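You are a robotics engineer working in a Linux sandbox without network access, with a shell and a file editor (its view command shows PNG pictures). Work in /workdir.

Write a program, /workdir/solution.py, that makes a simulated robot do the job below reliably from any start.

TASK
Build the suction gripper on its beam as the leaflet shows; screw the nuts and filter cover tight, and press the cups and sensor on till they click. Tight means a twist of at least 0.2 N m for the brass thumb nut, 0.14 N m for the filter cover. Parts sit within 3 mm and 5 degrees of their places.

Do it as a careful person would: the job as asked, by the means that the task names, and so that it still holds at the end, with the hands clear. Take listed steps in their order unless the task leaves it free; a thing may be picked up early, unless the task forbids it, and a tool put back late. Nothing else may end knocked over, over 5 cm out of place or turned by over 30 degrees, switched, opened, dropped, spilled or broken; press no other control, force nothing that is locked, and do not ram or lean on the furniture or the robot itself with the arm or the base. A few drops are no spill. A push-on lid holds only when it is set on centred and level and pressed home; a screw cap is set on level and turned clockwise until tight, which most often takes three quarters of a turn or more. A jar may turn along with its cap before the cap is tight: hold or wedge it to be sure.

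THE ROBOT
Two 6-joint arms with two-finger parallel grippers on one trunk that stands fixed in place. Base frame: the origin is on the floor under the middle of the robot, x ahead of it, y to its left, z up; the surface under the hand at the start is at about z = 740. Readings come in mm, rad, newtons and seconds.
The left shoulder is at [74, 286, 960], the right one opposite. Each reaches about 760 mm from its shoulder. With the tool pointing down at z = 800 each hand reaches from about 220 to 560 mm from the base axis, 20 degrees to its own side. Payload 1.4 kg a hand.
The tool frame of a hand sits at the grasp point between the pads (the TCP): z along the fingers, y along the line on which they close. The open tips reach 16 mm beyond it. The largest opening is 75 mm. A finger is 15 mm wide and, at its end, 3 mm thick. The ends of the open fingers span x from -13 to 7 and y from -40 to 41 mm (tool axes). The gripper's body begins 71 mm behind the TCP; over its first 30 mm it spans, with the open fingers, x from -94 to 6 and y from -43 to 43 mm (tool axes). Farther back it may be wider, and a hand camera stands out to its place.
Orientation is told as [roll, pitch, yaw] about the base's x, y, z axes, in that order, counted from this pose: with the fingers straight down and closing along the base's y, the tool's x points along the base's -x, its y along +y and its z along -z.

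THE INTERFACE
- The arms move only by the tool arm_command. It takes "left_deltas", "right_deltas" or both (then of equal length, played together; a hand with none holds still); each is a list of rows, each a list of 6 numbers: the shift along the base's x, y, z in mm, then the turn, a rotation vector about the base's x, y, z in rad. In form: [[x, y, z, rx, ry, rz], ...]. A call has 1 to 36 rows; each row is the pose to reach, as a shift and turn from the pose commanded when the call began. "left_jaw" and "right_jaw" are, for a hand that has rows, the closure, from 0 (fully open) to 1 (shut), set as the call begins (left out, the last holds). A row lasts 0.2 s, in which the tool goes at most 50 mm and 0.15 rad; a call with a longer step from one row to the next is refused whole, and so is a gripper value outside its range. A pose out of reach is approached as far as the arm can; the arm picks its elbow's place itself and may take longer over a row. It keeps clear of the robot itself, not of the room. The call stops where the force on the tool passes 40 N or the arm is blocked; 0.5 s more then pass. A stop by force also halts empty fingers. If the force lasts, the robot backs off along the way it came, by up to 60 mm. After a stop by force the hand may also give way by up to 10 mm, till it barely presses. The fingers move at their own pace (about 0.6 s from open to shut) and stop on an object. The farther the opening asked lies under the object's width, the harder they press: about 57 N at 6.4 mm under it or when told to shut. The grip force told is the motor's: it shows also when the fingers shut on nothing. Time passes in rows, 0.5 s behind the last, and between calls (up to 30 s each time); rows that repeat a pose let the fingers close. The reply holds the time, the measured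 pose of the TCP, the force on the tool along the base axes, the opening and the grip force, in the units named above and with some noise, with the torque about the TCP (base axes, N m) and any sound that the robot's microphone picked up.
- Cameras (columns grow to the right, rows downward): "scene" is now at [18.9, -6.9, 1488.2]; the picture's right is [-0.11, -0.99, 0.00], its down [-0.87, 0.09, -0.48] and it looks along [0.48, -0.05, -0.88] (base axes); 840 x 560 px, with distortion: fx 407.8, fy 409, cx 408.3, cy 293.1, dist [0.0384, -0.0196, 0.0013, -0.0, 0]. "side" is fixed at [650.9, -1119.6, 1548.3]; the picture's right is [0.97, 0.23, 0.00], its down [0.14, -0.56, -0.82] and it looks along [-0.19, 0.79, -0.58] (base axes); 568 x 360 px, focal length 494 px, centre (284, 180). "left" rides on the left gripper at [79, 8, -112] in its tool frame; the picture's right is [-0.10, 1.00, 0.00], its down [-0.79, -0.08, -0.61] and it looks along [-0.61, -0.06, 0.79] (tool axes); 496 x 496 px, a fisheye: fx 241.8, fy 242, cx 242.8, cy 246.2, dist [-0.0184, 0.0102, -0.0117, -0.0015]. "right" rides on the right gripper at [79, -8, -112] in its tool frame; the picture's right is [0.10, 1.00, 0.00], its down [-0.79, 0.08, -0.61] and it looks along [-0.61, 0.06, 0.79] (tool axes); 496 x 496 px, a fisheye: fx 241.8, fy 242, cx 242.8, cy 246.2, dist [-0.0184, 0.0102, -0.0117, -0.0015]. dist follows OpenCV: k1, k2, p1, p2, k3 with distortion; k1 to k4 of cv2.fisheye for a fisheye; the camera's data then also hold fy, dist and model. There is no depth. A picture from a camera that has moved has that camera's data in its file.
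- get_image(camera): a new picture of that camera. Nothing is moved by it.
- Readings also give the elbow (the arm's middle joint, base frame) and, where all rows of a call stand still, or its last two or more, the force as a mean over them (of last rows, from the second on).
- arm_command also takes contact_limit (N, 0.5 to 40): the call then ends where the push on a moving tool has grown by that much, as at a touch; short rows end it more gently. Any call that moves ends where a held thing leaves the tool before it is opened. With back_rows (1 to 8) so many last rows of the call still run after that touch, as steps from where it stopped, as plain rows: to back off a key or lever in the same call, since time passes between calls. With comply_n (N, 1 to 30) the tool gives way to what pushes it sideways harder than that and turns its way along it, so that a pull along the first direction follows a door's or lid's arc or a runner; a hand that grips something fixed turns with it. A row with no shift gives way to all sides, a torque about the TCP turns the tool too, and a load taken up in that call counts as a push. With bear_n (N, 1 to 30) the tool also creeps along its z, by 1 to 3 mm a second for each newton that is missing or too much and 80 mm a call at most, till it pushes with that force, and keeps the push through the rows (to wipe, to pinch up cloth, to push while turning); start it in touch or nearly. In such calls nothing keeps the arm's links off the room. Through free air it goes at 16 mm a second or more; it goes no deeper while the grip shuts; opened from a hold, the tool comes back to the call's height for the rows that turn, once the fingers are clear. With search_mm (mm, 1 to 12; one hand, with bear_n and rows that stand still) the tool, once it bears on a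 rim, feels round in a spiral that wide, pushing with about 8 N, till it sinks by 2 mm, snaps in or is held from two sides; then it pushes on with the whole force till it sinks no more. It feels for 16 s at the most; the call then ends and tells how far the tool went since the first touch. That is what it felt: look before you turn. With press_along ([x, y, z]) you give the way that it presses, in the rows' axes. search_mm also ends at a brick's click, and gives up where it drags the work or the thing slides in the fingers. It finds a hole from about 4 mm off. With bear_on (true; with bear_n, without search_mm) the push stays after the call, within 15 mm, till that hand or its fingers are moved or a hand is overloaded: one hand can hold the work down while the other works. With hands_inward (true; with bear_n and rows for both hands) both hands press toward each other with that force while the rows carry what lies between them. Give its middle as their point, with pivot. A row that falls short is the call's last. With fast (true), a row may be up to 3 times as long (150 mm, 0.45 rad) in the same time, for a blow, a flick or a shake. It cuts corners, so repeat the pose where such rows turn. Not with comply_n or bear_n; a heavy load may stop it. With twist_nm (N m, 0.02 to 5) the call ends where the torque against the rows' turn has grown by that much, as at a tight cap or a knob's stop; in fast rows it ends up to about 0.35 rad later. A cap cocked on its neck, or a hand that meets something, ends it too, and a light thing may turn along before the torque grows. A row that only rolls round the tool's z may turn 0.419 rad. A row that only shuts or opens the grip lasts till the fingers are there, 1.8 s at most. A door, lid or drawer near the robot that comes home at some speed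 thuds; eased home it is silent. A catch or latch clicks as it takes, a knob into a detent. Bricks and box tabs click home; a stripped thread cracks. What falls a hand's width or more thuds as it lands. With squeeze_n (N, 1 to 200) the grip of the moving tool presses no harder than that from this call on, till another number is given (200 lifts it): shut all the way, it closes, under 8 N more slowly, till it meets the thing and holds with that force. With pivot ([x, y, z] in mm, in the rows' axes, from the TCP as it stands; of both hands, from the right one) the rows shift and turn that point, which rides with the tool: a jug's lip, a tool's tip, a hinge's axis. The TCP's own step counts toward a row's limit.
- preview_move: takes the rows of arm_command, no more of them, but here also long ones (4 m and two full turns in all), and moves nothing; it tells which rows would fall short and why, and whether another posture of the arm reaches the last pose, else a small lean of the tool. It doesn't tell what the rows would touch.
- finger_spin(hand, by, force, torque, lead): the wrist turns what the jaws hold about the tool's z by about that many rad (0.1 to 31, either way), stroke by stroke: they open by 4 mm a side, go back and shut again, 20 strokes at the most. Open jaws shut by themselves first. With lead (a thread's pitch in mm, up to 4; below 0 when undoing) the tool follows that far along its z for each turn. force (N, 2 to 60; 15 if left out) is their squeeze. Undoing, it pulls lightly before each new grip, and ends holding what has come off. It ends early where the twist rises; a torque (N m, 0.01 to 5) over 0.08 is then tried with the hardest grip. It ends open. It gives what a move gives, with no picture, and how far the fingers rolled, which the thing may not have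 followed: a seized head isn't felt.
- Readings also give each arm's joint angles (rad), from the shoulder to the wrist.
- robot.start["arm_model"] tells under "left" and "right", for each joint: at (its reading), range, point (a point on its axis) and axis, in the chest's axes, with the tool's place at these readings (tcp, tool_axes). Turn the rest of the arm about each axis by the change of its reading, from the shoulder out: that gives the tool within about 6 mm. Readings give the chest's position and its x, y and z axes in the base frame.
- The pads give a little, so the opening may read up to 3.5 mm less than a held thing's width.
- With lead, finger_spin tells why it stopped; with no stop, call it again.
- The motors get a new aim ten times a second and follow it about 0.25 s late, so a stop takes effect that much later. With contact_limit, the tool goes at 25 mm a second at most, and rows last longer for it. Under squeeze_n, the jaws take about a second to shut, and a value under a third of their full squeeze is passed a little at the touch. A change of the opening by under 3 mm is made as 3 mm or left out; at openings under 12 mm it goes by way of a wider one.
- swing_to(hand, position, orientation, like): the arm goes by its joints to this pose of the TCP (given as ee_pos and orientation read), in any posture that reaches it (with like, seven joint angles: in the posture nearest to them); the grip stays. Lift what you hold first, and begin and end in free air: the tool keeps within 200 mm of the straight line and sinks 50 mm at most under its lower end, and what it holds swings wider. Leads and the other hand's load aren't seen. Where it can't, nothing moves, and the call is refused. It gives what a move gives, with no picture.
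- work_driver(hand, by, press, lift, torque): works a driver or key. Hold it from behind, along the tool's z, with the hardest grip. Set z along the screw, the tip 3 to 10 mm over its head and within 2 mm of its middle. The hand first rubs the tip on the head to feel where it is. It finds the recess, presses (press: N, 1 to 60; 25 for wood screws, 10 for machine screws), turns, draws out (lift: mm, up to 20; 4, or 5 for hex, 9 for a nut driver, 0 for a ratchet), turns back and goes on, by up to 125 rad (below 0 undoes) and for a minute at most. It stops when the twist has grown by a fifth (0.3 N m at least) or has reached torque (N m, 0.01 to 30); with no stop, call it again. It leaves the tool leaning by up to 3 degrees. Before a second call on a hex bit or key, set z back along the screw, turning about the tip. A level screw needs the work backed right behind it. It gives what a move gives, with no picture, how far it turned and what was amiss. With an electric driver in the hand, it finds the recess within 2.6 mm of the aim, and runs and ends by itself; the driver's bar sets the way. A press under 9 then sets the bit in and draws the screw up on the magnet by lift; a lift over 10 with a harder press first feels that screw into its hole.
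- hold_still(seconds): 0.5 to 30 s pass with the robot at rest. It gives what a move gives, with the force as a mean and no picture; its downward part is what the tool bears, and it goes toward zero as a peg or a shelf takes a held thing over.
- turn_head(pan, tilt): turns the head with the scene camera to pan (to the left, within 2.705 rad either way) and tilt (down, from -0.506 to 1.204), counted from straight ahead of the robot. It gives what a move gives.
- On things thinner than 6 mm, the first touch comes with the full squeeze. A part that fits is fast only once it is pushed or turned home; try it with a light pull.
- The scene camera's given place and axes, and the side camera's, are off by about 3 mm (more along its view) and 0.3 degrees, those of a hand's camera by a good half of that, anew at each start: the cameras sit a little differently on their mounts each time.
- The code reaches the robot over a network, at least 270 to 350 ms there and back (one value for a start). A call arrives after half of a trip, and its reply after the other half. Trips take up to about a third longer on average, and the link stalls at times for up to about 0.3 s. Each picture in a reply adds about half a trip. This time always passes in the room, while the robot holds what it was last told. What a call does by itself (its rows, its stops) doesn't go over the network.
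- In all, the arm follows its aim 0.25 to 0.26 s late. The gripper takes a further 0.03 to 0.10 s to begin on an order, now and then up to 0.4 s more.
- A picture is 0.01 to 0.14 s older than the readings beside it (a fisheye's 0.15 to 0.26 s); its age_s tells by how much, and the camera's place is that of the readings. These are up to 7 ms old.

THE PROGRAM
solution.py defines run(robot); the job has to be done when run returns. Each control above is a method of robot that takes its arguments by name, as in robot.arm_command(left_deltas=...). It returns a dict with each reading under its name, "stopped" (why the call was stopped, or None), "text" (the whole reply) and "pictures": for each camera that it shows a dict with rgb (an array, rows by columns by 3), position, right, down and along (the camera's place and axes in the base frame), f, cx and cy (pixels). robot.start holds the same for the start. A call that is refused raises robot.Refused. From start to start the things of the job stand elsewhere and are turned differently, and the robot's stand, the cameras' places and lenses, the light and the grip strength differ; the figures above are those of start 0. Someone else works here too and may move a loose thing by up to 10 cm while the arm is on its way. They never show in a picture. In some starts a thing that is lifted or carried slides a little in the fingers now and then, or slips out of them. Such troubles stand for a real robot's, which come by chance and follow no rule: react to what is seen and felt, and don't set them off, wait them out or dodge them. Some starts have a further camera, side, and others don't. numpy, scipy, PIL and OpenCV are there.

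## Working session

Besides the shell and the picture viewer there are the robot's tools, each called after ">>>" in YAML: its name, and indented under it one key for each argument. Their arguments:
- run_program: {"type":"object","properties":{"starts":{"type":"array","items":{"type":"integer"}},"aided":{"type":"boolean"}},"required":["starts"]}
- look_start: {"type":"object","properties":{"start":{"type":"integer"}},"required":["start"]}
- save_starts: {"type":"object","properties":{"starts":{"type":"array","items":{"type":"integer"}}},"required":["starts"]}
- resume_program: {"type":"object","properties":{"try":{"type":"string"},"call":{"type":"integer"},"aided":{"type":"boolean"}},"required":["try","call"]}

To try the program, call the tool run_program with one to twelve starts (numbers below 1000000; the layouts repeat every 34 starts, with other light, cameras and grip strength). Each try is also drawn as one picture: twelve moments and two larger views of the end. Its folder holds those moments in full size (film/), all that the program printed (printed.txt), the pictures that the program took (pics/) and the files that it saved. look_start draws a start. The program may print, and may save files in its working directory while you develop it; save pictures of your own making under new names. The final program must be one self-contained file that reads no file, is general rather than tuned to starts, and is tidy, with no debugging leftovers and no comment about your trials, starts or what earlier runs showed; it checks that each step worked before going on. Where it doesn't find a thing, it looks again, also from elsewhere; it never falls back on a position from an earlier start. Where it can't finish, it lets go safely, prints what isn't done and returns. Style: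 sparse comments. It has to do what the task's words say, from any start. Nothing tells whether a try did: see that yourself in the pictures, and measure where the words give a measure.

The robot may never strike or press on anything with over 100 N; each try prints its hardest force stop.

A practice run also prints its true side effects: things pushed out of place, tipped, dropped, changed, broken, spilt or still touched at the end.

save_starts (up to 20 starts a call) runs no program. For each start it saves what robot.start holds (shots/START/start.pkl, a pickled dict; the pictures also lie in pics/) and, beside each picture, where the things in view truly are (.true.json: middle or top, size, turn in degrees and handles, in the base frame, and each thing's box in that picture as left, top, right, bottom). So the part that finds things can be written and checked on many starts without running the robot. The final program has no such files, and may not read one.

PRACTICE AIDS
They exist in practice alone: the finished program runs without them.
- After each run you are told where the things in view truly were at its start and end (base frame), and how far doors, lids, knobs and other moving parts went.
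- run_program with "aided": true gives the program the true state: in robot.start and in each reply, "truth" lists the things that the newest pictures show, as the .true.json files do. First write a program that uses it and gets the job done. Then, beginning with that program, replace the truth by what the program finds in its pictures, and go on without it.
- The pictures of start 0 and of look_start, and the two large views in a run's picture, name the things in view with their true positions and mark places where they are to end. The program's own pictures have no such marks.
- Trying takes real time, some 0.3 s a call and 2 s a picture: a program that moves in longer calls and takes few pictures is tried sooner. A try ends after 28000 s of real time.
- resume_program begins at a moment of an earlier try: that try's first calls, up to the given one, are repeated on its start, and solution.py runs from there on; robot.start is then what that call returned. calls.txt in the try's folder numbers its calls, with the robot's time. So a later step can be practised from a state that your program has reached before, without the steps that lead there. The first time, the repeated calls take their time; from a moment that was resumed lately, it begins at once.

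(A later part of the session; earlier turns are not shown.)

```bash
cd /workdir; cat dev/hook.py; cat build.py; grep -n "def \|^class " src/10_vision.py src/00_geom.py src/40_world.py; sed -n '/def fit(self/,/def slide/p' src/10_vision.py
```

```text
# ======== development hook
import pickle,sys,time
np.set_printoptions(precision=2,suppress=True,linewidth=200)
LOG=open('log.txt','a',buffering=1) if os.path.basename(os.getcwd())[:3].isdigit() else sys.stdout
class Tap:
    def __init__(s,robot,n=0):
        s.r=robot;s.start=robot.start;s.Refused=robot.Refused;s.n=n;s.t=0;s.truth=robot.start.get('truth');s.f=open('calls.pkl','wb')
        pickle.dump(('start',{},dict(robot.start)),s.f)
    def __getattr__(s,name):
        if name.startswith('__'): raise AttributeError(name)
        def call(**kw):
            r=getattr(s.r,name)(**kw);s.n+=1;s.t=r.get('t',s.t);s.truth=r.get('truth',s.truth)
            pickle.dump((name,kw,dict(r)),s.f);s.f.flush()
            extra=[f'{k}={v}' for k,v in r.items() if v is not None and not k.startswith(('left_','right_','chest','head')) and 'joints allow' not in k and k not in('t','text','pictures','truth','stops so far')]
            if extra and name!='get_image': note('   !',*extra)
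            return r
        return call
    def __reduce__(s): return (int,())
TAP=[None]
def note(*a):
    t=TAP[0];print(f'{t.n:4d} {t.t:6.1f}' if t else '',*[np.round(x,2) if isinstance(x,(float,np.ndarray)) else x for x in a],file=LOG)
def overlay(view,bodies,others=(),k=2):
    im=cv2.resize((255*np.clip(view.image[:,:,::-1]/255.,0,1)**.9).astype(np.uint8),None,fx=k,fy=k,interpolation=cv2.INTER_CUBIC)
    for b in bodies:
        P,G,g,w=view.outline([b],[o for o in list(bodies)+list(others) if o is not b])
        if not len(P): continue
        uv,n=view.lens.across(inv(view.C),P,G);d,q=match(view.image,uv,n,g,2.5)
        for u,a,c in zip(uv,d,q): cv2.circle(im,tuple(np.round(k*(u+.5)-.5).astype(int)),1 if k>2 else 0,(0,255,0) if c>0 and abs(a)<.7 else (0,255,255) if c>0 else (0,0,255),-1)
    return im[::-1,::-1].copy() if view.lens.fisheye else im
def snap(tag,view,bodies=(),others=()):
    os.makedirs('v',exist_ok=True);im=view.image;view.image=np.clip(im,0,400).astype(np.float16)
    pickle.dump((view,[b.T for b in bodies],[(b.shape,b.squash) for b in bodies],[Body(b.shape,b.T,b.squash) for b in others]),open(f'v/{TAP[0].n:04d}_{tag.replace(" ","_")}.pkl','wb'));view.image=im
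def deg(x): return np.r_[x[:3],np.degrees(x[3:])]
def guarded(robot):
    import traceback
    try: run(robot)
    except Exception as e:
        traceback.print_exc(file=LOG);print('EXC',repr(e)[:200])
NAMES={'blue cross arm':'cross arm','white filter element':'filter','brass thumb nut':'nut','red suction cup':'cup'}
RESUME=None
def tap(robot):
    TAP[0]=Tap(robot);return TAP[0]
def restored(job):
    if not RESUME: return job
    j,n=pickle.load(open('/workdir/runs/'+RESUME,'rb'));j.robot=job.robot;job.robot.n=n;j.begin=lambda:None
    for a in j.arms: a.robot=job.robot
    for p in j.world.loose+j.world.seats: p.shape=SHAPES[p.kind]
    return j
def checkpoint(job,shaken):
    if shaken: return
    job.__dict__.pop('begin',None);os.makedirs('ck',exist_ok=True)
    pickle.dump((job,TAP[0].n),open(f'ck/{TAP[0].n}.pkl','wb'));note('checkpoint','cpu',round(time.process_time()))
def true_of(b):
    T=[t for t in TAP[0].truth or [] if norm(np.array(t['centre'][:2])-b.centre[:2])<15 and NAMES.get(t['name'])==b.kind]
    return [(t['centre'],t['tilt'],t['yaw'],t['foot_top_z']) for t in T]
def describe(m): return f"{m.cost:5.1f} {m.part.kind:9s} at {m.part.centre[:2].round()} tilt {np.degrees(tilt_of(m.part.T)):.0f} {m.hold.arm.name} h{m.hold.handle.point,m.hold.handle.axis,m.hold.handle.lift} o{m.hold.opening:.0f} pick({np.degrees(wrap(m.heading)):.0f},{np.degrees(m.lean):.0f}) -> {'SEAT '+str(m.seat.p[:2].round()) if m.seat else m.spot} ({np.degrees(wrap(m.end_heading)):.0f},{np.degrees(m.end_lean):.0f})"
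def probe_note(job,arm,seat,ahead):
    """dev: a picture while the part is on its pin, to measure the vision's bias"""
    job.sight(arm,seat);note('ONPIN',seat.kind,arm.name,(job.held.p-seat.home[:3,3])@ahead,np.degrees(job.held.T[:3,2]@ahead)[:2],true_of(job.held))
"""build.py            -> dev/prog.py only
   build.py dev [RESUME] -> solution.py that loads src + hook (development only)
   build.py FILE       -> the same with FILE appended
   build.py final      -> self-contained solution.py"""
import glob,sys,hashlib,re
src=''.join(open(f).read() for f in sorted(glob.glob('/workdir/src/*.py')))
mode=sys.argv[1] if len(sys.argv)>1 else None
full=src+open('/workdir/dev/hook.py').read()+(open(mode).read() if mode not in(None,'final','dev') else '')
if len(sys.argv)>2: full+=f'\nRESUME={sys.argv[2]!r}\n'
open('/workdir/dev/prog.py','w').write(full)
if mode=='final':
    out=''.join(l for l in src.splitlines(True) if not re.match(r'\s*(note|snap|checkpoint|probe_note)\(|\s*robot = tap\(|\s*job = restored\(|\s*C0 = ',l))
    compile(out,'solution.py','exec');open('/workdir/solution.py','w').write(out)
elif mode:
    f='/workdir/dev/builds/b%s.py'%hashlib.md5(full.encode()).hexdigest()[:8];open(f,'w').write(full)
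    open('/workdir/solution.py','w').write(f'''import importlib.util,sys
spec=importlib.util.spec_from_file_location('prog',{f!r});prog=sys.modules['prog']=importlib.util.module_from_spec(spec);spec.loader.exec_module(prog)
run=prog.guarded
''')
src/10_vision.py:11:def corners(x, y, z):
src/10_vision.py:15:class Box:
src/10_vision.py:16:    def __init__(self, paint, x, y, z):
src/10_vision.py:32:    def edges(self, eye):
src/10_vision.py:35:    def hit(self, eye, D):
src/10_vision.py:43:    def distance(self, X):
src/10_vision.py:48:class Cone:
src/10_vision.py:51:    def __init__(self, paint, xy, z0, z1, r0, r1=None):
src/10_vision.py:61:    def edges(self, eye):
src/10_vision.py:77:    def hit(self, eye, D):
src/10_vision.py:96:    def distance(self, X):
src/10_vision.py:103:class Shape:
src/10_vision.py:104:    def __init__(self, solids):
src/10_vision.py:109:    def edges(self, eye):
src/10_vision.py:113:    def distance(self, X):
src/10_vision.py:117:class Body:
src/10_vision.py:122:    def __init__(self, shape, T, squash=1.0):
src/10_vision.py:126:    def p(self):
src/10_vision.py:130:    def centre(self):
src/10_vision.py:133:    def edges(self, eye):
src/10_vision.py:138:    def moved(self, D):
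src/10_vision.py:142:def rays_near(solid, eye, D):
src/10_vision.py:148:def cast(bodies, eye, D):
src/10_vision.py:176:class Lens:
src/10_vision.py:177:    def __init__(self, picture):
src/10_vision.py:184:    def project(self, X):
src/10_vision.py:200:    def rays(self, uv):
src/10_vision.py:209:    def across(self, M, points, tangents):
src/10_vision.py:215:def balanced(rgb):
src/10_vision.py:226:def sample(image, uv):
src/10_vision.py:231:def subdued(c):
src/10_vision.py:235:def gauge(a, b):
src/10_vision.py:245:def match(image, uv, normals, gauges, reach):
src/10_vision.py:262:class Fit:
src/10_vision.py:265:    def __init__(self, x, centre, info=None, score=0.0, count=0.0):
src/10_vision.py:270:class View:
src/10_vision.py:271:    def __init__(self, picture, camera=None):
src/10_vision.py:283:    def eye(self):
src/10_vision.py:286:    def displaced(self, D):
src/10_vision.py:292:    def project(self, X):
src/10_vision.py:295:    def rays(self, uv):
src/10_vision.py:298:    def on_level(self, uv, z):
src/10_vision.py:302:    def shows(self, X):
src/10_vision.py:306:    def balance(self, centre):
src/10_vision.py:319:    def hide(self, corners, margin=2):
src/10_vision.py:327:    def outline(self, bodies, others):
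src/10_vision.py:345:    def merits(self, outline, X, width):
src/10_vision.py:352:    def slide(self, bodies, others, reach):
src/10_vision.py:360:    def scatter(self, bodies, others, spread, centre, count):
src/10_vision.py:370:    def fit(self, bodies, others, spread, reaches=(4, 3, 2, 2), centre=None, start=None, room=False):
src/10_vision.py:402:def locate(views, body, others, spread, reaches):
src/00_geom.py:27:class Trouble(Exception):
src/00_geom.py:33:def unit(v):
src/00_geom.py:38:def wrap(angle, period=2 * np.pi):
src/00_geom.py:42:def rx(a):
src/00_geom.py:47:def ry(a):
src/00_geom.py:52:def rz(a):
src/00_geom.py:57:def expm(w):
src/00_geom.py:61:def logm(R):
src/00_geom.py:65:def pose(R=None, p=(0, 0, 0)):
src/00_geom.py:73:def inv(T):
src/00_geom.py:77:def apply(T, X):
src/00_geom.py:81:def shifted(T, d):
src/00_geom.py:87:def raised(T, dz):
src/00_geom.py:91:def twist(x, centre):
src/00_geom.py:97:def turned(T, angle, centre):
src/00_geom.py:101:def gap(A, B):
src/00_geom.py:106:def yaw_of(T):
src/00_geom.py:110:def tilt_of(T):
src/00_geom.py:124:def shoulder(hand):
src/00_geom.py:128:def bearing(v):
src/00_geom.py:132:def tool_pose(p, heading, lean):
src/00_geom.py:137:def chain(hand, q):
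src/00_geom.py:151:def forward(hand, q):
src/00_geom.py:155:def inverse(hand, T):
src/00_geom.py:171:def jacobian(hand, q, point=None):
src/00_geom.py:176:def gravity(hand, q):
src/40_world.py:13:def cells(X):
src/40_world.py:18:def disc(radius):
src/40_world.py:23:def tint_of(colour):
src/40_world.py:30:class Level:
src/40_world.py:33:    def __init__(self, views, height, area, known, top):
src/40_world.py:49:    def explain(self, bodies):
src/40_world.py:58:    def share(self, tint):
src/40_world.py:64:def find_rectangle(votes, width, length, yaws, rim=8):
src/40_world.py:79:def draw(heights, body):
src/40_world.py:90:class World:
src/40_world.py:91:    def __init__(self, beam):
src/40_world.py:97:    def fitted(self):
src/40_world.py:101:    def marks(self):
src/40_world.py:105:    def bodies(self, *without):
src/40_world.py:108:    def around(self, body, reach=150):
src/40_world.py:111:    def missing(self, kind):
src/40_world.py:114:    def ground(self):
src/40_world.py:123:    def map_table(self, views):
src/40_world.py:147:    def best_views(self, views, point, count, without=None):
src/40_world.py:163:    def resting(self, kind, R, xy):
src/40_world.py:170:    def guesses(self, kind, xy, yaw, usual):
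src/40_world.py:185:    def identify(self, views, kinds, xy, yaw=0.0, without=None):
src/40_world.py:202:    def support_gap(part, others):
src/40_world.py:207:    def search(self, views):
src/40_world.py:223:    def search_level(self, level, tint):
src/40_world.py:253:    def absent(self, view, part, fit):
src/40_world.py:267:    def recheck(self, view, point, without):
    def fit(self, bodies, others, spread, reaches=(4, 3, 2, 2), centre=None, start=None, room=False):
        """Moves the bodies, or the room with them, till their edges lie on the picture's; spread is the prior on that twist."""
        centre = bodies[0].p if centre is None else centre
        spread = np.asarray(spread, float)
        prior = np.diag(spread**-2.0) if spread.ndim == 1 else np.linalg.inv(spread)
        x = np.zeros(6) if start is None else np.array(start, float)
        W, drawn = inv(self.C), None
        for reach in reaches:
            D = twist(x, centre)
            if drawn is None or abs(self.lens.project(apply(W @ D, P)) - drawn).max() > 2.5:
                view, now = (self.displaced(D), bodies) if room else (self, [b.moved(D) for b in bodies])
                P, G, gauges, weight = view.outline(now, others)
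                if len(P) < 8:
                    return Fit(x, centre)
                drawn, slop = view.project(P), np.hypot(1, 0.45 * self.lens.f[0] / norm(P - view.eye, axis=1))
                if not room:
                    P, G = apply(inv(D), P), G @ D[:3, :3]
            uv, n = self.lens.across(W @ D, P, G)
            offset, quality = match(self.image, uv, n, gauges, reach)
            steps = np.diag([1e-2] * 3 + [1e-4] * 3)
            J = np.stack([((self.lens.project(apply(W @ twist(x + e, centre), P)) - uv) * n).sum(1) / e.sum()
                          for e in steps], 1)
            scale, dx = np.maximum(0.3 * reach, 0.55 * slop), np.zeros(6)
            for _ in range(4):
                w = quality * weight / (1 + ((offset - J @ dx) / scale)**2)**2 / (1.6 * np.maximum(1, scale))**2
                info = (J.T * w) @ J
                dx = np.linalg.solve(info + prior, (J.T * w) @ offset - prior @ x)
            x = x + dx
        agree = quality * np.exp(-0.5 * ((offset - J @ dx) / (0.64 * slop))**2)
        return Fit(x, centre, info, float(weight @ agree / weight.sum()), float(weight.sum()))


def locate(views, body, others, spread, reaches):
    """Fits a body in one view after another. Returns the mean score."""
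    doubt, noise = np.diag(np.square(spread)), np.diag(np.minimum(spread, [1.5, 1.5, 1.0, 0.015, 0.015, 0.015])**2)
    scores = []
    for view in views:
        S = doubt + noise
        fit = view.fit([body], others, S, reaches, body.centre)
        W = np.linalg.inv(S)
        body.T = twist(doubt @ W @ fit.x, body.centre) @ body.T
        doubt = doubt - doubt @ (W - W @ np.linalg.solve(fit.info + W, W)) @ doubt
        scores.append((fit.score * fit.count, fit.count))
    return sum(s for s, _ in scores) / (sum(n for _, n in scores) + 5)
```

```bash
cd /workdir; ls exp | head -80; grep -l "search_mm" -r exp dev/*.py | head; ls runs | sed 's/_start.*//' | uniq -c | tr '\n' ' '; sed -n 86,122p src/40_world.py; sed -n 253,275p src/40_world.py
```

```text
common.py
e1.py
e10.py
e11.py
e12.py
e13.py
e14.py
e15.py
e16.py
e17.py
e18.py
e19.py
e2.py
e20.py
e3.py
e4.py
e5.py
e6.py
e7.py
e8.py
e9.py
exp/common.py
exp/e3.py
      1 002       1 004       1 005       1 006       4 007       4 008       1 009       1 010       1 011       1 012       1 013       1 014       1 015       1 016       1 017       1 018       1 019       1 020       1 021       1 022       1 023       1 024       1 025       1 026       1 027       1 028       1 029       1 030       1 031       1 032       6 033       4 034         inside = cv2.fillConvexPoly(np.zeros(patch.shape, np.uint8), outline, 1, shift=4) > 0
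        patch[inside] = np.maximum(patch[inside], X[:, 2].max())


class World:
    def __init__(self, beam):
        self.beam, self.seats = beam, seats_on(beam)
        self.plates, self.leaflet, self.loose = [], [], []
        self.top, self.wall = np.ones(GRID.shape[:2], bool), np.inf

    @property
    def fitted(self):
        return [seat for seat in self.seats if seat.filled]

    @property
    def marks(self):
        """The things whose places are known best."""
        return [self.beam] + [seat for seat in self.seats if seat.fast and seat.kind in ("cross arm", "nut")]

    def bodies(self, *without):
        return [b for b in [self.beam] + self.plates + self.leaflet + self.loose + self.fitted if b not in without]

    def around(self, body, reach=150):
        return [b for b in self.bodies(body) if norm(b.centre - body.centre) < b.shape.radius + body.shape.radius + reach]

    def missing(self, kind):
        return max(NEEDED[kind] - sum(p.kind == kind for p in self.loose + self.fitted), 0)

    def ground(self):
        """Heights of the table, the robot's own platform and the leaflet."""
        heights = np.where(GRID[..., 0] < PLATFORM[0], PLATFORM[1], TABLE).astype(np.float32)
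        for body in self.leaflet:
            foot = (GRID - body.p[:2]) @ rz(yaw_of(body.T))[:2, :2]
            under = (foot[..., 0] > -3) & (abs(foot[..., 1]) < body.shape.hull[:, 1].max() + 3)
            heights[under] += np.minimum((foot[under, 0] + 3) * np.tan(LEAFLET_SLOPE), 270)
        return heights

    def absent(self, view, part, fit):
        """Whether a view shows plainly that the part is not where it was."""
        if fit.count < 15 or fit.score > 0.4:
            return False
        points = apply(fit.D @ part.T, part.shape.centre + 0.6 * (part.shape.edges(UP)[0] - part.shape.centre))
        points = points[view.shows(points)]
        _, colour, who = cast([part.moved(fit.D)] + self.around(part), view.eye, unit(points - view.eye))
        if (who == 0).sum() < 20:
            return False
        seen = sample(view.image, view.project(points[who == 0])[None])[0]
        agree = np.mean(tint_of(seen) == tint_of(colour[who == 0]))
        note('   absent?', part.kind, part.centre, fit.score, fit.count, agree)
        return agree < 0.5 or fit.score < 0.08

    def recheck(self, view, point, without):
        """Forgets the parts near a point that have been moved. Returns whether there were any."""
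        near = [p for p in self.loose if p is not without and norm(p.centre - point) < 130 + p.shape.radius]
        spread = [2.5, 2.5, 1.0, 1e-4, 1e-4, 0.03]
        gone = [p for p in near if self.absent(view, p, view.fit([p], self.around(p), spread, (5, 3, 2), p.centre))]
        self.loose = [p for p in self.loose if p not in gone]
        return bool(gone)
```

```bash
cd /workdir; grep -n -A28 "===== .* cup .*SEAT" runs/034_start0/log.txt | grep -v "look\|parent" | cut -c1-210 | head -90
```

```text
434: 628 1828.0 =====   0.1 cup       at [ 543. -430.] tilt 0 right h((0, 0, 13), None, 0) o39 pick(-15,20) -> SEAT [ 550. -157.] (15,20)
436- 630 1832.7   refit cup 0.84 96 [-1.45  1.28 -0.99 -0.    0.    0.  ] [ 542.91 -430.13  751.5 ]
438- 632 1835.7   refit cup 0.56 141 [-0.43 -1.4  -0.21 -0.    0.   -0.  ] [ 541.45 -428.85  750.51]
439- 633 1838.3 at grasp [-0.31  0.85 -0.64 -0.11  0.2   0.44]
440- 634 1840.3 closed 19.0 3.3 [([542.0, -432.0, 751.0], 1, -37.0, [740.0, 763.0])]
443- 637 1846.3   held cup 0.36 93 [-0.1   0.24 -0.03  0.09  0.11  0.  ] 19.0
444- 637 1846.3   slid? 0.42 93 [ 1.14  0.62 -0.81  0.6  -1.76 -0.  ]
445- 637 1846.3    absent? cup [ 549.32 -156.73  845.54] 0.36 93.0 1.0
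448- 643 1855.0   held cup 0.46 93 [0.48 0.39 0.75 0.18 0.04 0.  ] 19.0
449- 643 1855.0   slid? 0.49 89 [ 1.    0.54  0.4   0.35 -0.62  0.01]
450- 644 1857.1 hover [0.6 0. ] [ 1.29  0.14 10.87] [-0.1   0.58] [([549.0, -160.0, 837.0], 1, -8.0, [825.0, 848.0])]
451- 645 1861.2 twirl cup [0.72 1.34 6.58] [5.12 0.18 0.8 ] 18.9
454- 653 1872.2   held cup 0.08 91 [ 0.42 -0.5   0.31 -0.09 -0.    0.  ] 18.9
455- 653 1872.2   slid? 0.44 84 [ 2.02  0.43  2.81  1.15 -5.54  0.08]
456- 657 1878.7 hover [-1.4  0. ] [-1.19  0.07  9.36] [-4.98 -0.22] [([543.0, -161.0, 835.0], 11, -19.0, [822.0, 849.0])]
457- 658 1882.9 twirl cup [-5.3   2.24 -1.46] [3.06 0.22 1.3 ] 21.6
460- 659 1882.9   held cup 0.13 85 [ 0.65 -0.17  0.58  0.    0.1   0.  ] 21.6
461- 659 1882.9   slid? 0.14 88 [ 0.41  0.07  0.57 -0.85  3.    0.02]
462- 659 1882.9    absent? cup [ 542.9  -157.06  822.3 ] 0.13 85.31 0.0
--
496: 725 2021.3 =====   0.1 cup       at [ 572. -244.] tilt 0 right h((0, 0, 13), None, 0) o39 pick(7,20) -> SEAT [ 550. -157.] (15,20)
498- 728 2028.5   refit cup 0.82 96 [ 0.56  0.12 -0.01 -0.   -0.    0.  ] [ 571.98 -243.92  751.5 ]
500- 730 2031.3   refit cup 0.59 137 [-0.03 -0.51 -0.14 -0.   -0.    0.  ] [ 572.54 -243.8   751.49]
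501- 735 2039.8 at grasp [ 0.16  0.17  0.53 -0.16  0.13 -0.18]
502- 736 2041.8 closed 20.2 1.4 [([572.0, -248.0, 752.0], 1, 80.0, [740.0, 763.0])]
505- 739 2046.3   held cup 0.36 94 [ 0.15  0.06  0.21 -0.    0.03  0.  ] 20.2
506- 739 2046.3   slid? 0.41 88 [ 0.87  0.27 -0.32  0.73 -2.69 -0.  ]
507- 739 2046.3    absent? cup [ 553.23 -154.05  846.78] 0.36 94.0 1.0
510- 744 2053.4   held cup 0.37 93 [ 0.1   0.1   0.16 -0.09 -0.24 -0.  ] 20.2
511- 744 2053.4   slid? 0.45 86 [ 0.91  0.34 -0.3   0.78 -3.05  0.02]
512- 744 2053.4    absent? cup [ 550.66 -159.71  834.76] 0.37 93.0 1.0
513- 745 2055.6 hover [-0.2  0. ] [ 0.34 -0.38  9.83] [-0.25 -0.18] [([550.0, -160.0, 834.0], 1, 87.0, [823.0, 846.0])]
514- 746 2059.7 twirl cup [-0.9  -0.68  2.72] [6.32 0.79 0.2 ] 20.7
517- 747 2059.7   held cup 0.33 88 [ 0.06  0.43  0.25  0.02 -0.33 -0.  ] 20.7
518- 747 2059.7   slid? 0.38 83 [-0.1   0.25  0.46  0.61 -2.14 -0.01]
519- 747 2059.7    absent? cup [ 548.66 -158.65  827.06] 0.33 88.0 1.0
520- 747 2059.7 ONPIN cup right [-1.34 -0.24  2.22] [ 0.17 -0.12] [([548.0, -161.0, 827.0], 1, 87.0, [815.0, 838.0])]
522- 751 2065.7   measure cup 0.79 99 [ 0.15 -0.44  0.02  0.9   0.59  0.  ]
523- 751 2065.7 checkpoint cpu 38
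524- 751 2065.7 press cup right [15. 20.]
--
639: 927 2392.5 =====   0.1 cup       at [402. 170.] tilt 0 left h((0, 0, 13), None, 0) o39 pick(-22,20) -> SEAT [549. 119.] (-22,20)
641- 930 2401.4   refit cup 0.75 100 [ 0.23 -0.61  0.09 -0.    0.   -0.  ] [401.84 170.06 751.5 ]
643- 932 2404.2   refit cup 0.56 140 [-0.15 -0.34  0.06 -0.    0.   -0.  ] [402.07 169.44 751.59]
644- 933 2406.8 at grasp [-0.22 -0.21 -0.91  0.13  0.11 -0.05]
645- 934 2408.1    ! stopped=stopped in row 4 (left hand): the held thing left the tool; the commanded pose is now the measured one stopped in row 4 (left hand)=the held thing left the tool; the commanded pose 
646- 934 2408.1 closed 20.2 1.2 [([401.0, 166.0, 752.0], 1, 134.0, [740.0, 763.0])]
649- 937 2413.6   held cup 0.35 94 [ 0.04 -0.39  0.28 -0.    0.1  -0.  ] 20.2
650- 937 2413.6   slid? 0.38 96 [ 0.5  -0.52  0.02 -0.02  0.09  0.  ]
651- 937 2413.6    absent? cup [551.8  117.87 849.94] 0.35 94.0 1.0
654- 944 2423.8   held cup 0.38 94 [ 0.1  -0.42  0.36  0.06  0.13  0.  ] 20.2
655- 944 2423.8   slid? 0.43 96 [ 0.93 -0.74 -0.15 -0.21 -0.33  0.  ]
656- 944 2423.8    absent? cup [550.68 119.13 834.51] 0.38 94.0 1.0
657- 949 2431.7 hover [0.6 0. ] [-1.82 -0.16  8.97] [ 1.24 -0.18] [([546.0, 117.0, 835.0], 1, 134.0, [823.0, 847.0])]
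658- 950 2435.8 twirl cup [-5.6  -0.46 -2.41] [4.6  0.39 0.6 ] 20.2
661- 951 2435.8   held cup 0.34 86 [ 0.51 -0.65  0.94  0.19  0.05 -0.  ] 20.2
662- 951 2435.8   slid? 0.34 86 [ 0.56 -0.62  1.14 -0.09 -0.49  0.  ]
663- 951 2435.8    absent? cup [544.76 120.41 822.92] 0.34 86.0 0.96
664- 951 2435.8 ONPIN cup left [-4.48 -0.96 -1.2 ] [1.43 0.09] [([544.0, 117.0, 829.0], 27, 120.0, [812.0, 846.0])]
666- 955 2441.8   measure cup 0.3 116 [-0.19 -0.07 -2.02  0.12 -0.81  0.  ]
667- 955 2441.8    absent? cup [549.51 119.04 826.57] 0.3 116.38 1.0
--
729:1049 2631.2 =====   0.1 cup       at [359.  80.] tilt 0 left h((0, 0, 13), None, 0) o39 pick(-38,20) -> SEAT [550. 119.] (-22,20)
731-1052 2637.9   refit cup 0.69 105 [-0.35 -2.03  0.34 -0.   -0.   -0.  ] [359.34  79.94 751.5 ]
733-1054 2640.7   refit cup 0.45 141 [ 0.35 -0.05  0.14 -0.    0.   -0.  ] [358.99  77.91 751.84]
734-1057 2646.3 at grasp [-0.14  0.02  0.58  0.11  0.21 -0.01]
735-1058 2648.3 closed 20.2 0.9 [([359.0, 76.0, 752.0], 1, 29.0, [740.0, 763.0])]
738-1061 2653.4   held cup 0.32 94 [ 0.07 -0.31  0.26 -0.19 -0.03 -0.  ] 20.2
739-1061 2653.4   slid? 0.37 87 [ 0.24 -0.58  0.05 -1.38 -3.45 -0.  ]
740-1061 2653.4    absent? cup [550.3  121.   847.97] 0.32 94.0 1.0
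743-1063 2656.2   held cup 0.35 94 [ 0.06 -0.28  0.24 -0.23 -0.09 -0.  ] 20.2
744-1063 2656.2   slid? 0.37 94 [ 0.   -0.36  0.24 -0.89 -2.1  -0.  ]
745-1063 2656.2    absent? cup [549.97 117.82 834.26] 0.35 94.0 1.0
746-1064 2658.4 hover [0.6 0. ] [0.98 0.31 9.4 ] [-0.1  -0.22] [([548.0, 114.0, 836.0], 1, 44.0, [824.0, 847.0])]
747-1065 2662.4 twirl cup [-5.91 -0.08  0.09] [6.86 0.68 0.5 ] 20.2
750-1066 2662.4   held cup 0.12 86 [-0.01 -0.1   0.04  0.05 -0.05  0.  ] 20.2
751-1066 2662.4   slid? 0.27 88 [ 0.96 -0.48  1.18  0.71  1.69  0.01]
752-1066 2662.4    absent? cup [544.44 119.88 825.64] 0.12 86.0 0.96
753-1066 2662.4 ONPIN cup left [-5.27 -1.19  0.59] [ 1.2  -0.25] [([543.0, 117.0, 832.0], 18, 51.0, [817.0, 847.0])]
755-1070 2668.5   measure cup 0.05 110 [ 0.02  0.1   1.07 -0.17 -0.08  0.  ]
756-1070 2668.5    absent? cup [549.57 119.11 826.56] 0.05 110.0 0.83
--
801:1142 2823.1 =====   0.2 cup       at [ 246. -139.] tilt 0 right h((0, 0, 13), None, 0) o39 pick(60,20) -> SEAT [550. -65.] (22,20)
803-1146 2834.6   refit cup 0.62 103 [ 0.69  3.39  0.57 -0.    0.   -0.  ] [ 245.98 -139.21  751.5 ]
805-1148 2837.5   refit cup 0.39 140 [-0.02  1.85  0.53 -0.    0.    0.  ] [ 246.67 -135.82  752.07]
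806-1148 2837.5    absent? cup [ 246.67 -135.82  752.07] 0.39 140.71 1.0
807-1152 2844.5 at grasp [ 0.02  0.07 -0.11 -0.08  0.   -0.07]
808-1153 2846.5 closed 20.2 1.3 [([246.0, -141.0, 751.0], 0, -121.0, [740.0, 763.0])]
811-1156 2852.8   held cup 0.29 97 [-0.34  0.05 -0.38  0.09 -0.25 -0.  ] 20.2
812-1156 2852.8   slid? 0.36 122 [-0.95  0.    1.22 -4.92 12.37  0.01]
```

```bash
cd /workdir; cp -r src tmp/src_bak1; grep -h "left the tool\|robot's body\|blocked" runs/034_start*/log.txt | cut -c1-260 | sort | uniq | head -14; grep -n "preview" -r exp/*.py | head -3; sed -n 1,26p src/00_geom.py; sed -n 114,136p src/00_geom.py; grep -n "push \|twirl cross\|hover" runs/034_start7/log.txt | cut -c1-130 | head -24
```

```text
 481 1023.7    ! stopped=stopped in row 3 (left hand): the held thing left the tool; the commanded pose is now the measured one stopped in row 3 (left hand)=the held thing left the tool; the commanded pose is now the measured one
 488 1398.1    ! right hand out of reach, approached as far as the arm can=row 1 (row 1: the arm would meet the robot's body; short by 11.0 mm and 0.017 rad)
 503 1437.7    ! left hand out of reach, approached as far as the arm can=row 2 (row 2: the arm would meet the robot's body; short by 4.0 mm and 0.0 rad)
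 511 1460.0    ! left hand out of reach, approached as far as the arm can=row 2 (row 2: the arm would meet the robot's body; short by 6.0 mm and 0.0 rad)
 519 1482.4    ! left hand out of reach, approached as far as the arm can=row 2 (row 2: the arm would meet the robot's body; short by 5.0 mm and 0.0 rad)
 527 1504.6    ! left hand out of reach, approached as far as the arm can=row 2 (row 2: the arm would meet the robot's body; short by 4.0 mm and 0.0 rad)
 535 1527.1    ! left hand out of reach, approached as far as the arm can=row 3 (row 3: the arm would meet the robot's body; short by 10.0 mm and 0.017 rad)
 543 1549.3    ! left hand out of reach, approached as far as the arm can=row 2 (row 2: the arm would meet the robot's body; short by 6.0 mm and 0.0 rad)
 551 1571.5    ! left hand out of reach, approached as far as the arm can=row 2 (row 2: the arm would meet the robot's body; short by 6.0 mm and 0.0 rad)
 559 1593.7    ! left hand out of reach, approached as far as the arm can=row 2 (row 2: the arm would meet the robot's body; short by 5.0 mm and 0.0 rad)
 565 1189.6    ! stopped=stopped in row 6 (left hand): the held thing left the tool; the commanded pose is now the measured one stopped in row 6 (left hand)=the held thing left the tool; the commanded pose is now the measured one
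 565 1189.6 TROUBLE Trouble('the left arm was stopped: stopped in row 6 (left hand): the held thing left the tool; the commanded pose is now the measured one')
 567 1616.4    ! left hand out of reach, approached as far as the arm can=row 3 (row 3: the arm would meet the robot's body; short by 10.0 mm and 0.0 rad)
 575 1638.6    ! left hand out of reach, approached as far as the arm can=row 2 (row 2: the arm would meet the robot's body; short by 4.0 mm and 0.0 rad)
exp/e3.py:13:    text(robot.preview_move(left_deltas=[[0,0,0,0,0,0]]))
exp/e3.py:14:    text(robot.preview_move(left_deltas=[[500,0,0,0,0,0]]))
exp/e3.py:18:    text(robot.preview_move(left_deltas=[[500,0,0,0,0,0]]))
"""Assembles the suction gripper: cross arms, thumb nuts, cups, filter, cover and sensor.

Lengths are in mm, angles in rad, poses are 4x4 matrices in the base frame.
"""
import os

os.environ.setdefault("OMP_NUM_THREADS", "1")
os.environ.setdefault("OPENBLAS_NUM_THREADS", "1")

import copy
import functools
import itertools
from collections import namedtuple

import cv2
import numpy as np
from scipy.ndimage import maximum_filter1d
from scipy.optimize import linear_sum_assignment
from scipy.spatial.transform import Rotation

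TABLE, TABLE_SEEN = 740.0, 741.0    # where things rest, and where the surface is seen
UP = np.array([0.0, 0.0, 1.0])
norm = np.linalg.norm
rad = np.radians


# ---------------------------------------------------------------- kinematics

SIDE = {"left": -1.0, "right": 1.0}
DOWN = np.diag([-1.0, 1.0, -1.0])
UPPER, FORE, BEND = 264.0, np.hypot(245, 60), np.arctan2(60, 245)
WRIST = np.array([-44, 0, -166.3])  # tool axes
Q_MIN = np.array([-2.583, -1.536, BEND + 0.06, -1.536, 0.035, -2.059])
Q_MAX = np.array([3.019, 2.059, 3.054, 1.536, 3.107, 2.059])


def shoulder(hand):
    return np.array([60, -300 * SIDE[hand], 960.0])


def bearing(v):
    return np.arctan2(v[1], v[0])


def tool_pose(p, heading, lean):
    """Fingers closing level, leaning forward from straight down toward the heading."""
    return pose(rz(heading) @ ry(-lean) @ DOWN, p)


189: 149  361.1 hover [0.6 0. ] [ 1.09 -0.03 27.1 ] [ 0.32 -0.05] [([541.0, -156.0, 828.0], 1, 91.0, [803.0, 852.0])]
190: 150  365.8 twirl cross arm [-0.57 -1.64 21.87] [-5.11 -1.78  2.7 ] 21.4
194: 158  377.3 hover [-1.4  0. ] [-0.78  0.12 25.73] [ 0.17 -0.54] [([539.0, -155.0, 827.0], 2, 91.0, [802.0, 851.0])]
195: 159  382.1 twirl cross arm [-2.32 -1.45 22.78] [-5.31 -2.68  2.5 ] 21.4
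199: 169  396.9 hover [2.6 0. ] [ 2.91 -0.05 25.62] [-0.13  0.05] [([542.0, -155.0, 825.0], 1, 90.0, [800.0, 849.0])]
200: 170  401.5 twirl cross arm [ 2.84 -0.38 23.38] [-5.61 -2.68  2.1 ] 21.4
204: 174  406.8 hover [0.6 1.5] [ 0.75  1.8  25.57] [ 0.05 -0.44] [([540.0, -152.0, 826.0], 2, 91.0, [802.0, 851.0])]
205: 175  412.2 twirl cross arm [ 0.85  0.37 23.42] [-5.3  -1.48  2.7 ] 21.4
209: 184  425.5 hover [ 0.6 -1.5] [ 0.66 -1.67 25.62] [-0.03  0.57] [([541.0, -158.0, 827.0], 1, 90.0, [803.0, 852.0])]
210: 185  430.1 twirl cross arm [-0.74 -1.05 22.33] [-5.3  -1.08  2.7 ] 21.4
214: 193  441.0 hover [-3.4  0. ] [-2.79  0.12 25.41] [-0.79 -0.57] [([537.0, -156.0, 826.0], 2, 90.0, [802.0, 851.0])]
215: 194  446.3 twirl cross arm [-4.58 -1.1  22.5 ] [-4.61 -1.99  3.3 ] 21.4
219: 202  458.2 hover [4.6 0. ] [ 4.77  0.09 25.45] [0.58 0.33] [([545.0, -156.0, 825.0], 0, 91.0, [802.0, 849.0])]
220: 203  462.9 twirl cross arm [ 1.46 -0.89 20.67] [-5.51 -2.58  1.1 ] 21.4
225: 205  465.6 push [ 2.05 -0.58 21.3 ] [4.01 0.62 5.84]
226: 206  468.0 push [ 1.96 -0.6  21.  ] [-2.83 -1.7  15.38]
227: 207  470.5 push [ 2.6  -0.41 20.65] [-2.25 -1.44 18.14]
282: 304  669.3 hover [2.2 0. ] [ 2.4  -0.16 26.96] [0.21 0.35] [([545.0, -161.0, 827.0], 1, -90.0, [802.0, 851.0])]
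283: 305  673.9 twirl cross arm [-1.23 -1.05 11.64] [-1.9  -0.59  0.3 ] 21.4
288: 307  676.3 push [-0.97 -0.42 11.56] [5.02 0.7  3.49]
289: 308  678.3 push [-0.3  -0.82  0.08] [ 0.24 -0.06  7.69]
290: 309  679.9 push [ 0.14 -0.69 -0.  ] [-3.39 -2.18  6.68]
335: 390  842.5 hover [0.6 0. ] [ 0.79 -0.19 25.17] [-0.07  0.23] [([541.0, 114.0, 824.0], 1, 90.0, [800.0, 848.0])]
336: 391  847.1 twirl cross arm [-0.63  0.47 22.37] [ 5.49 -2.52  1.6 ] 21.4
```

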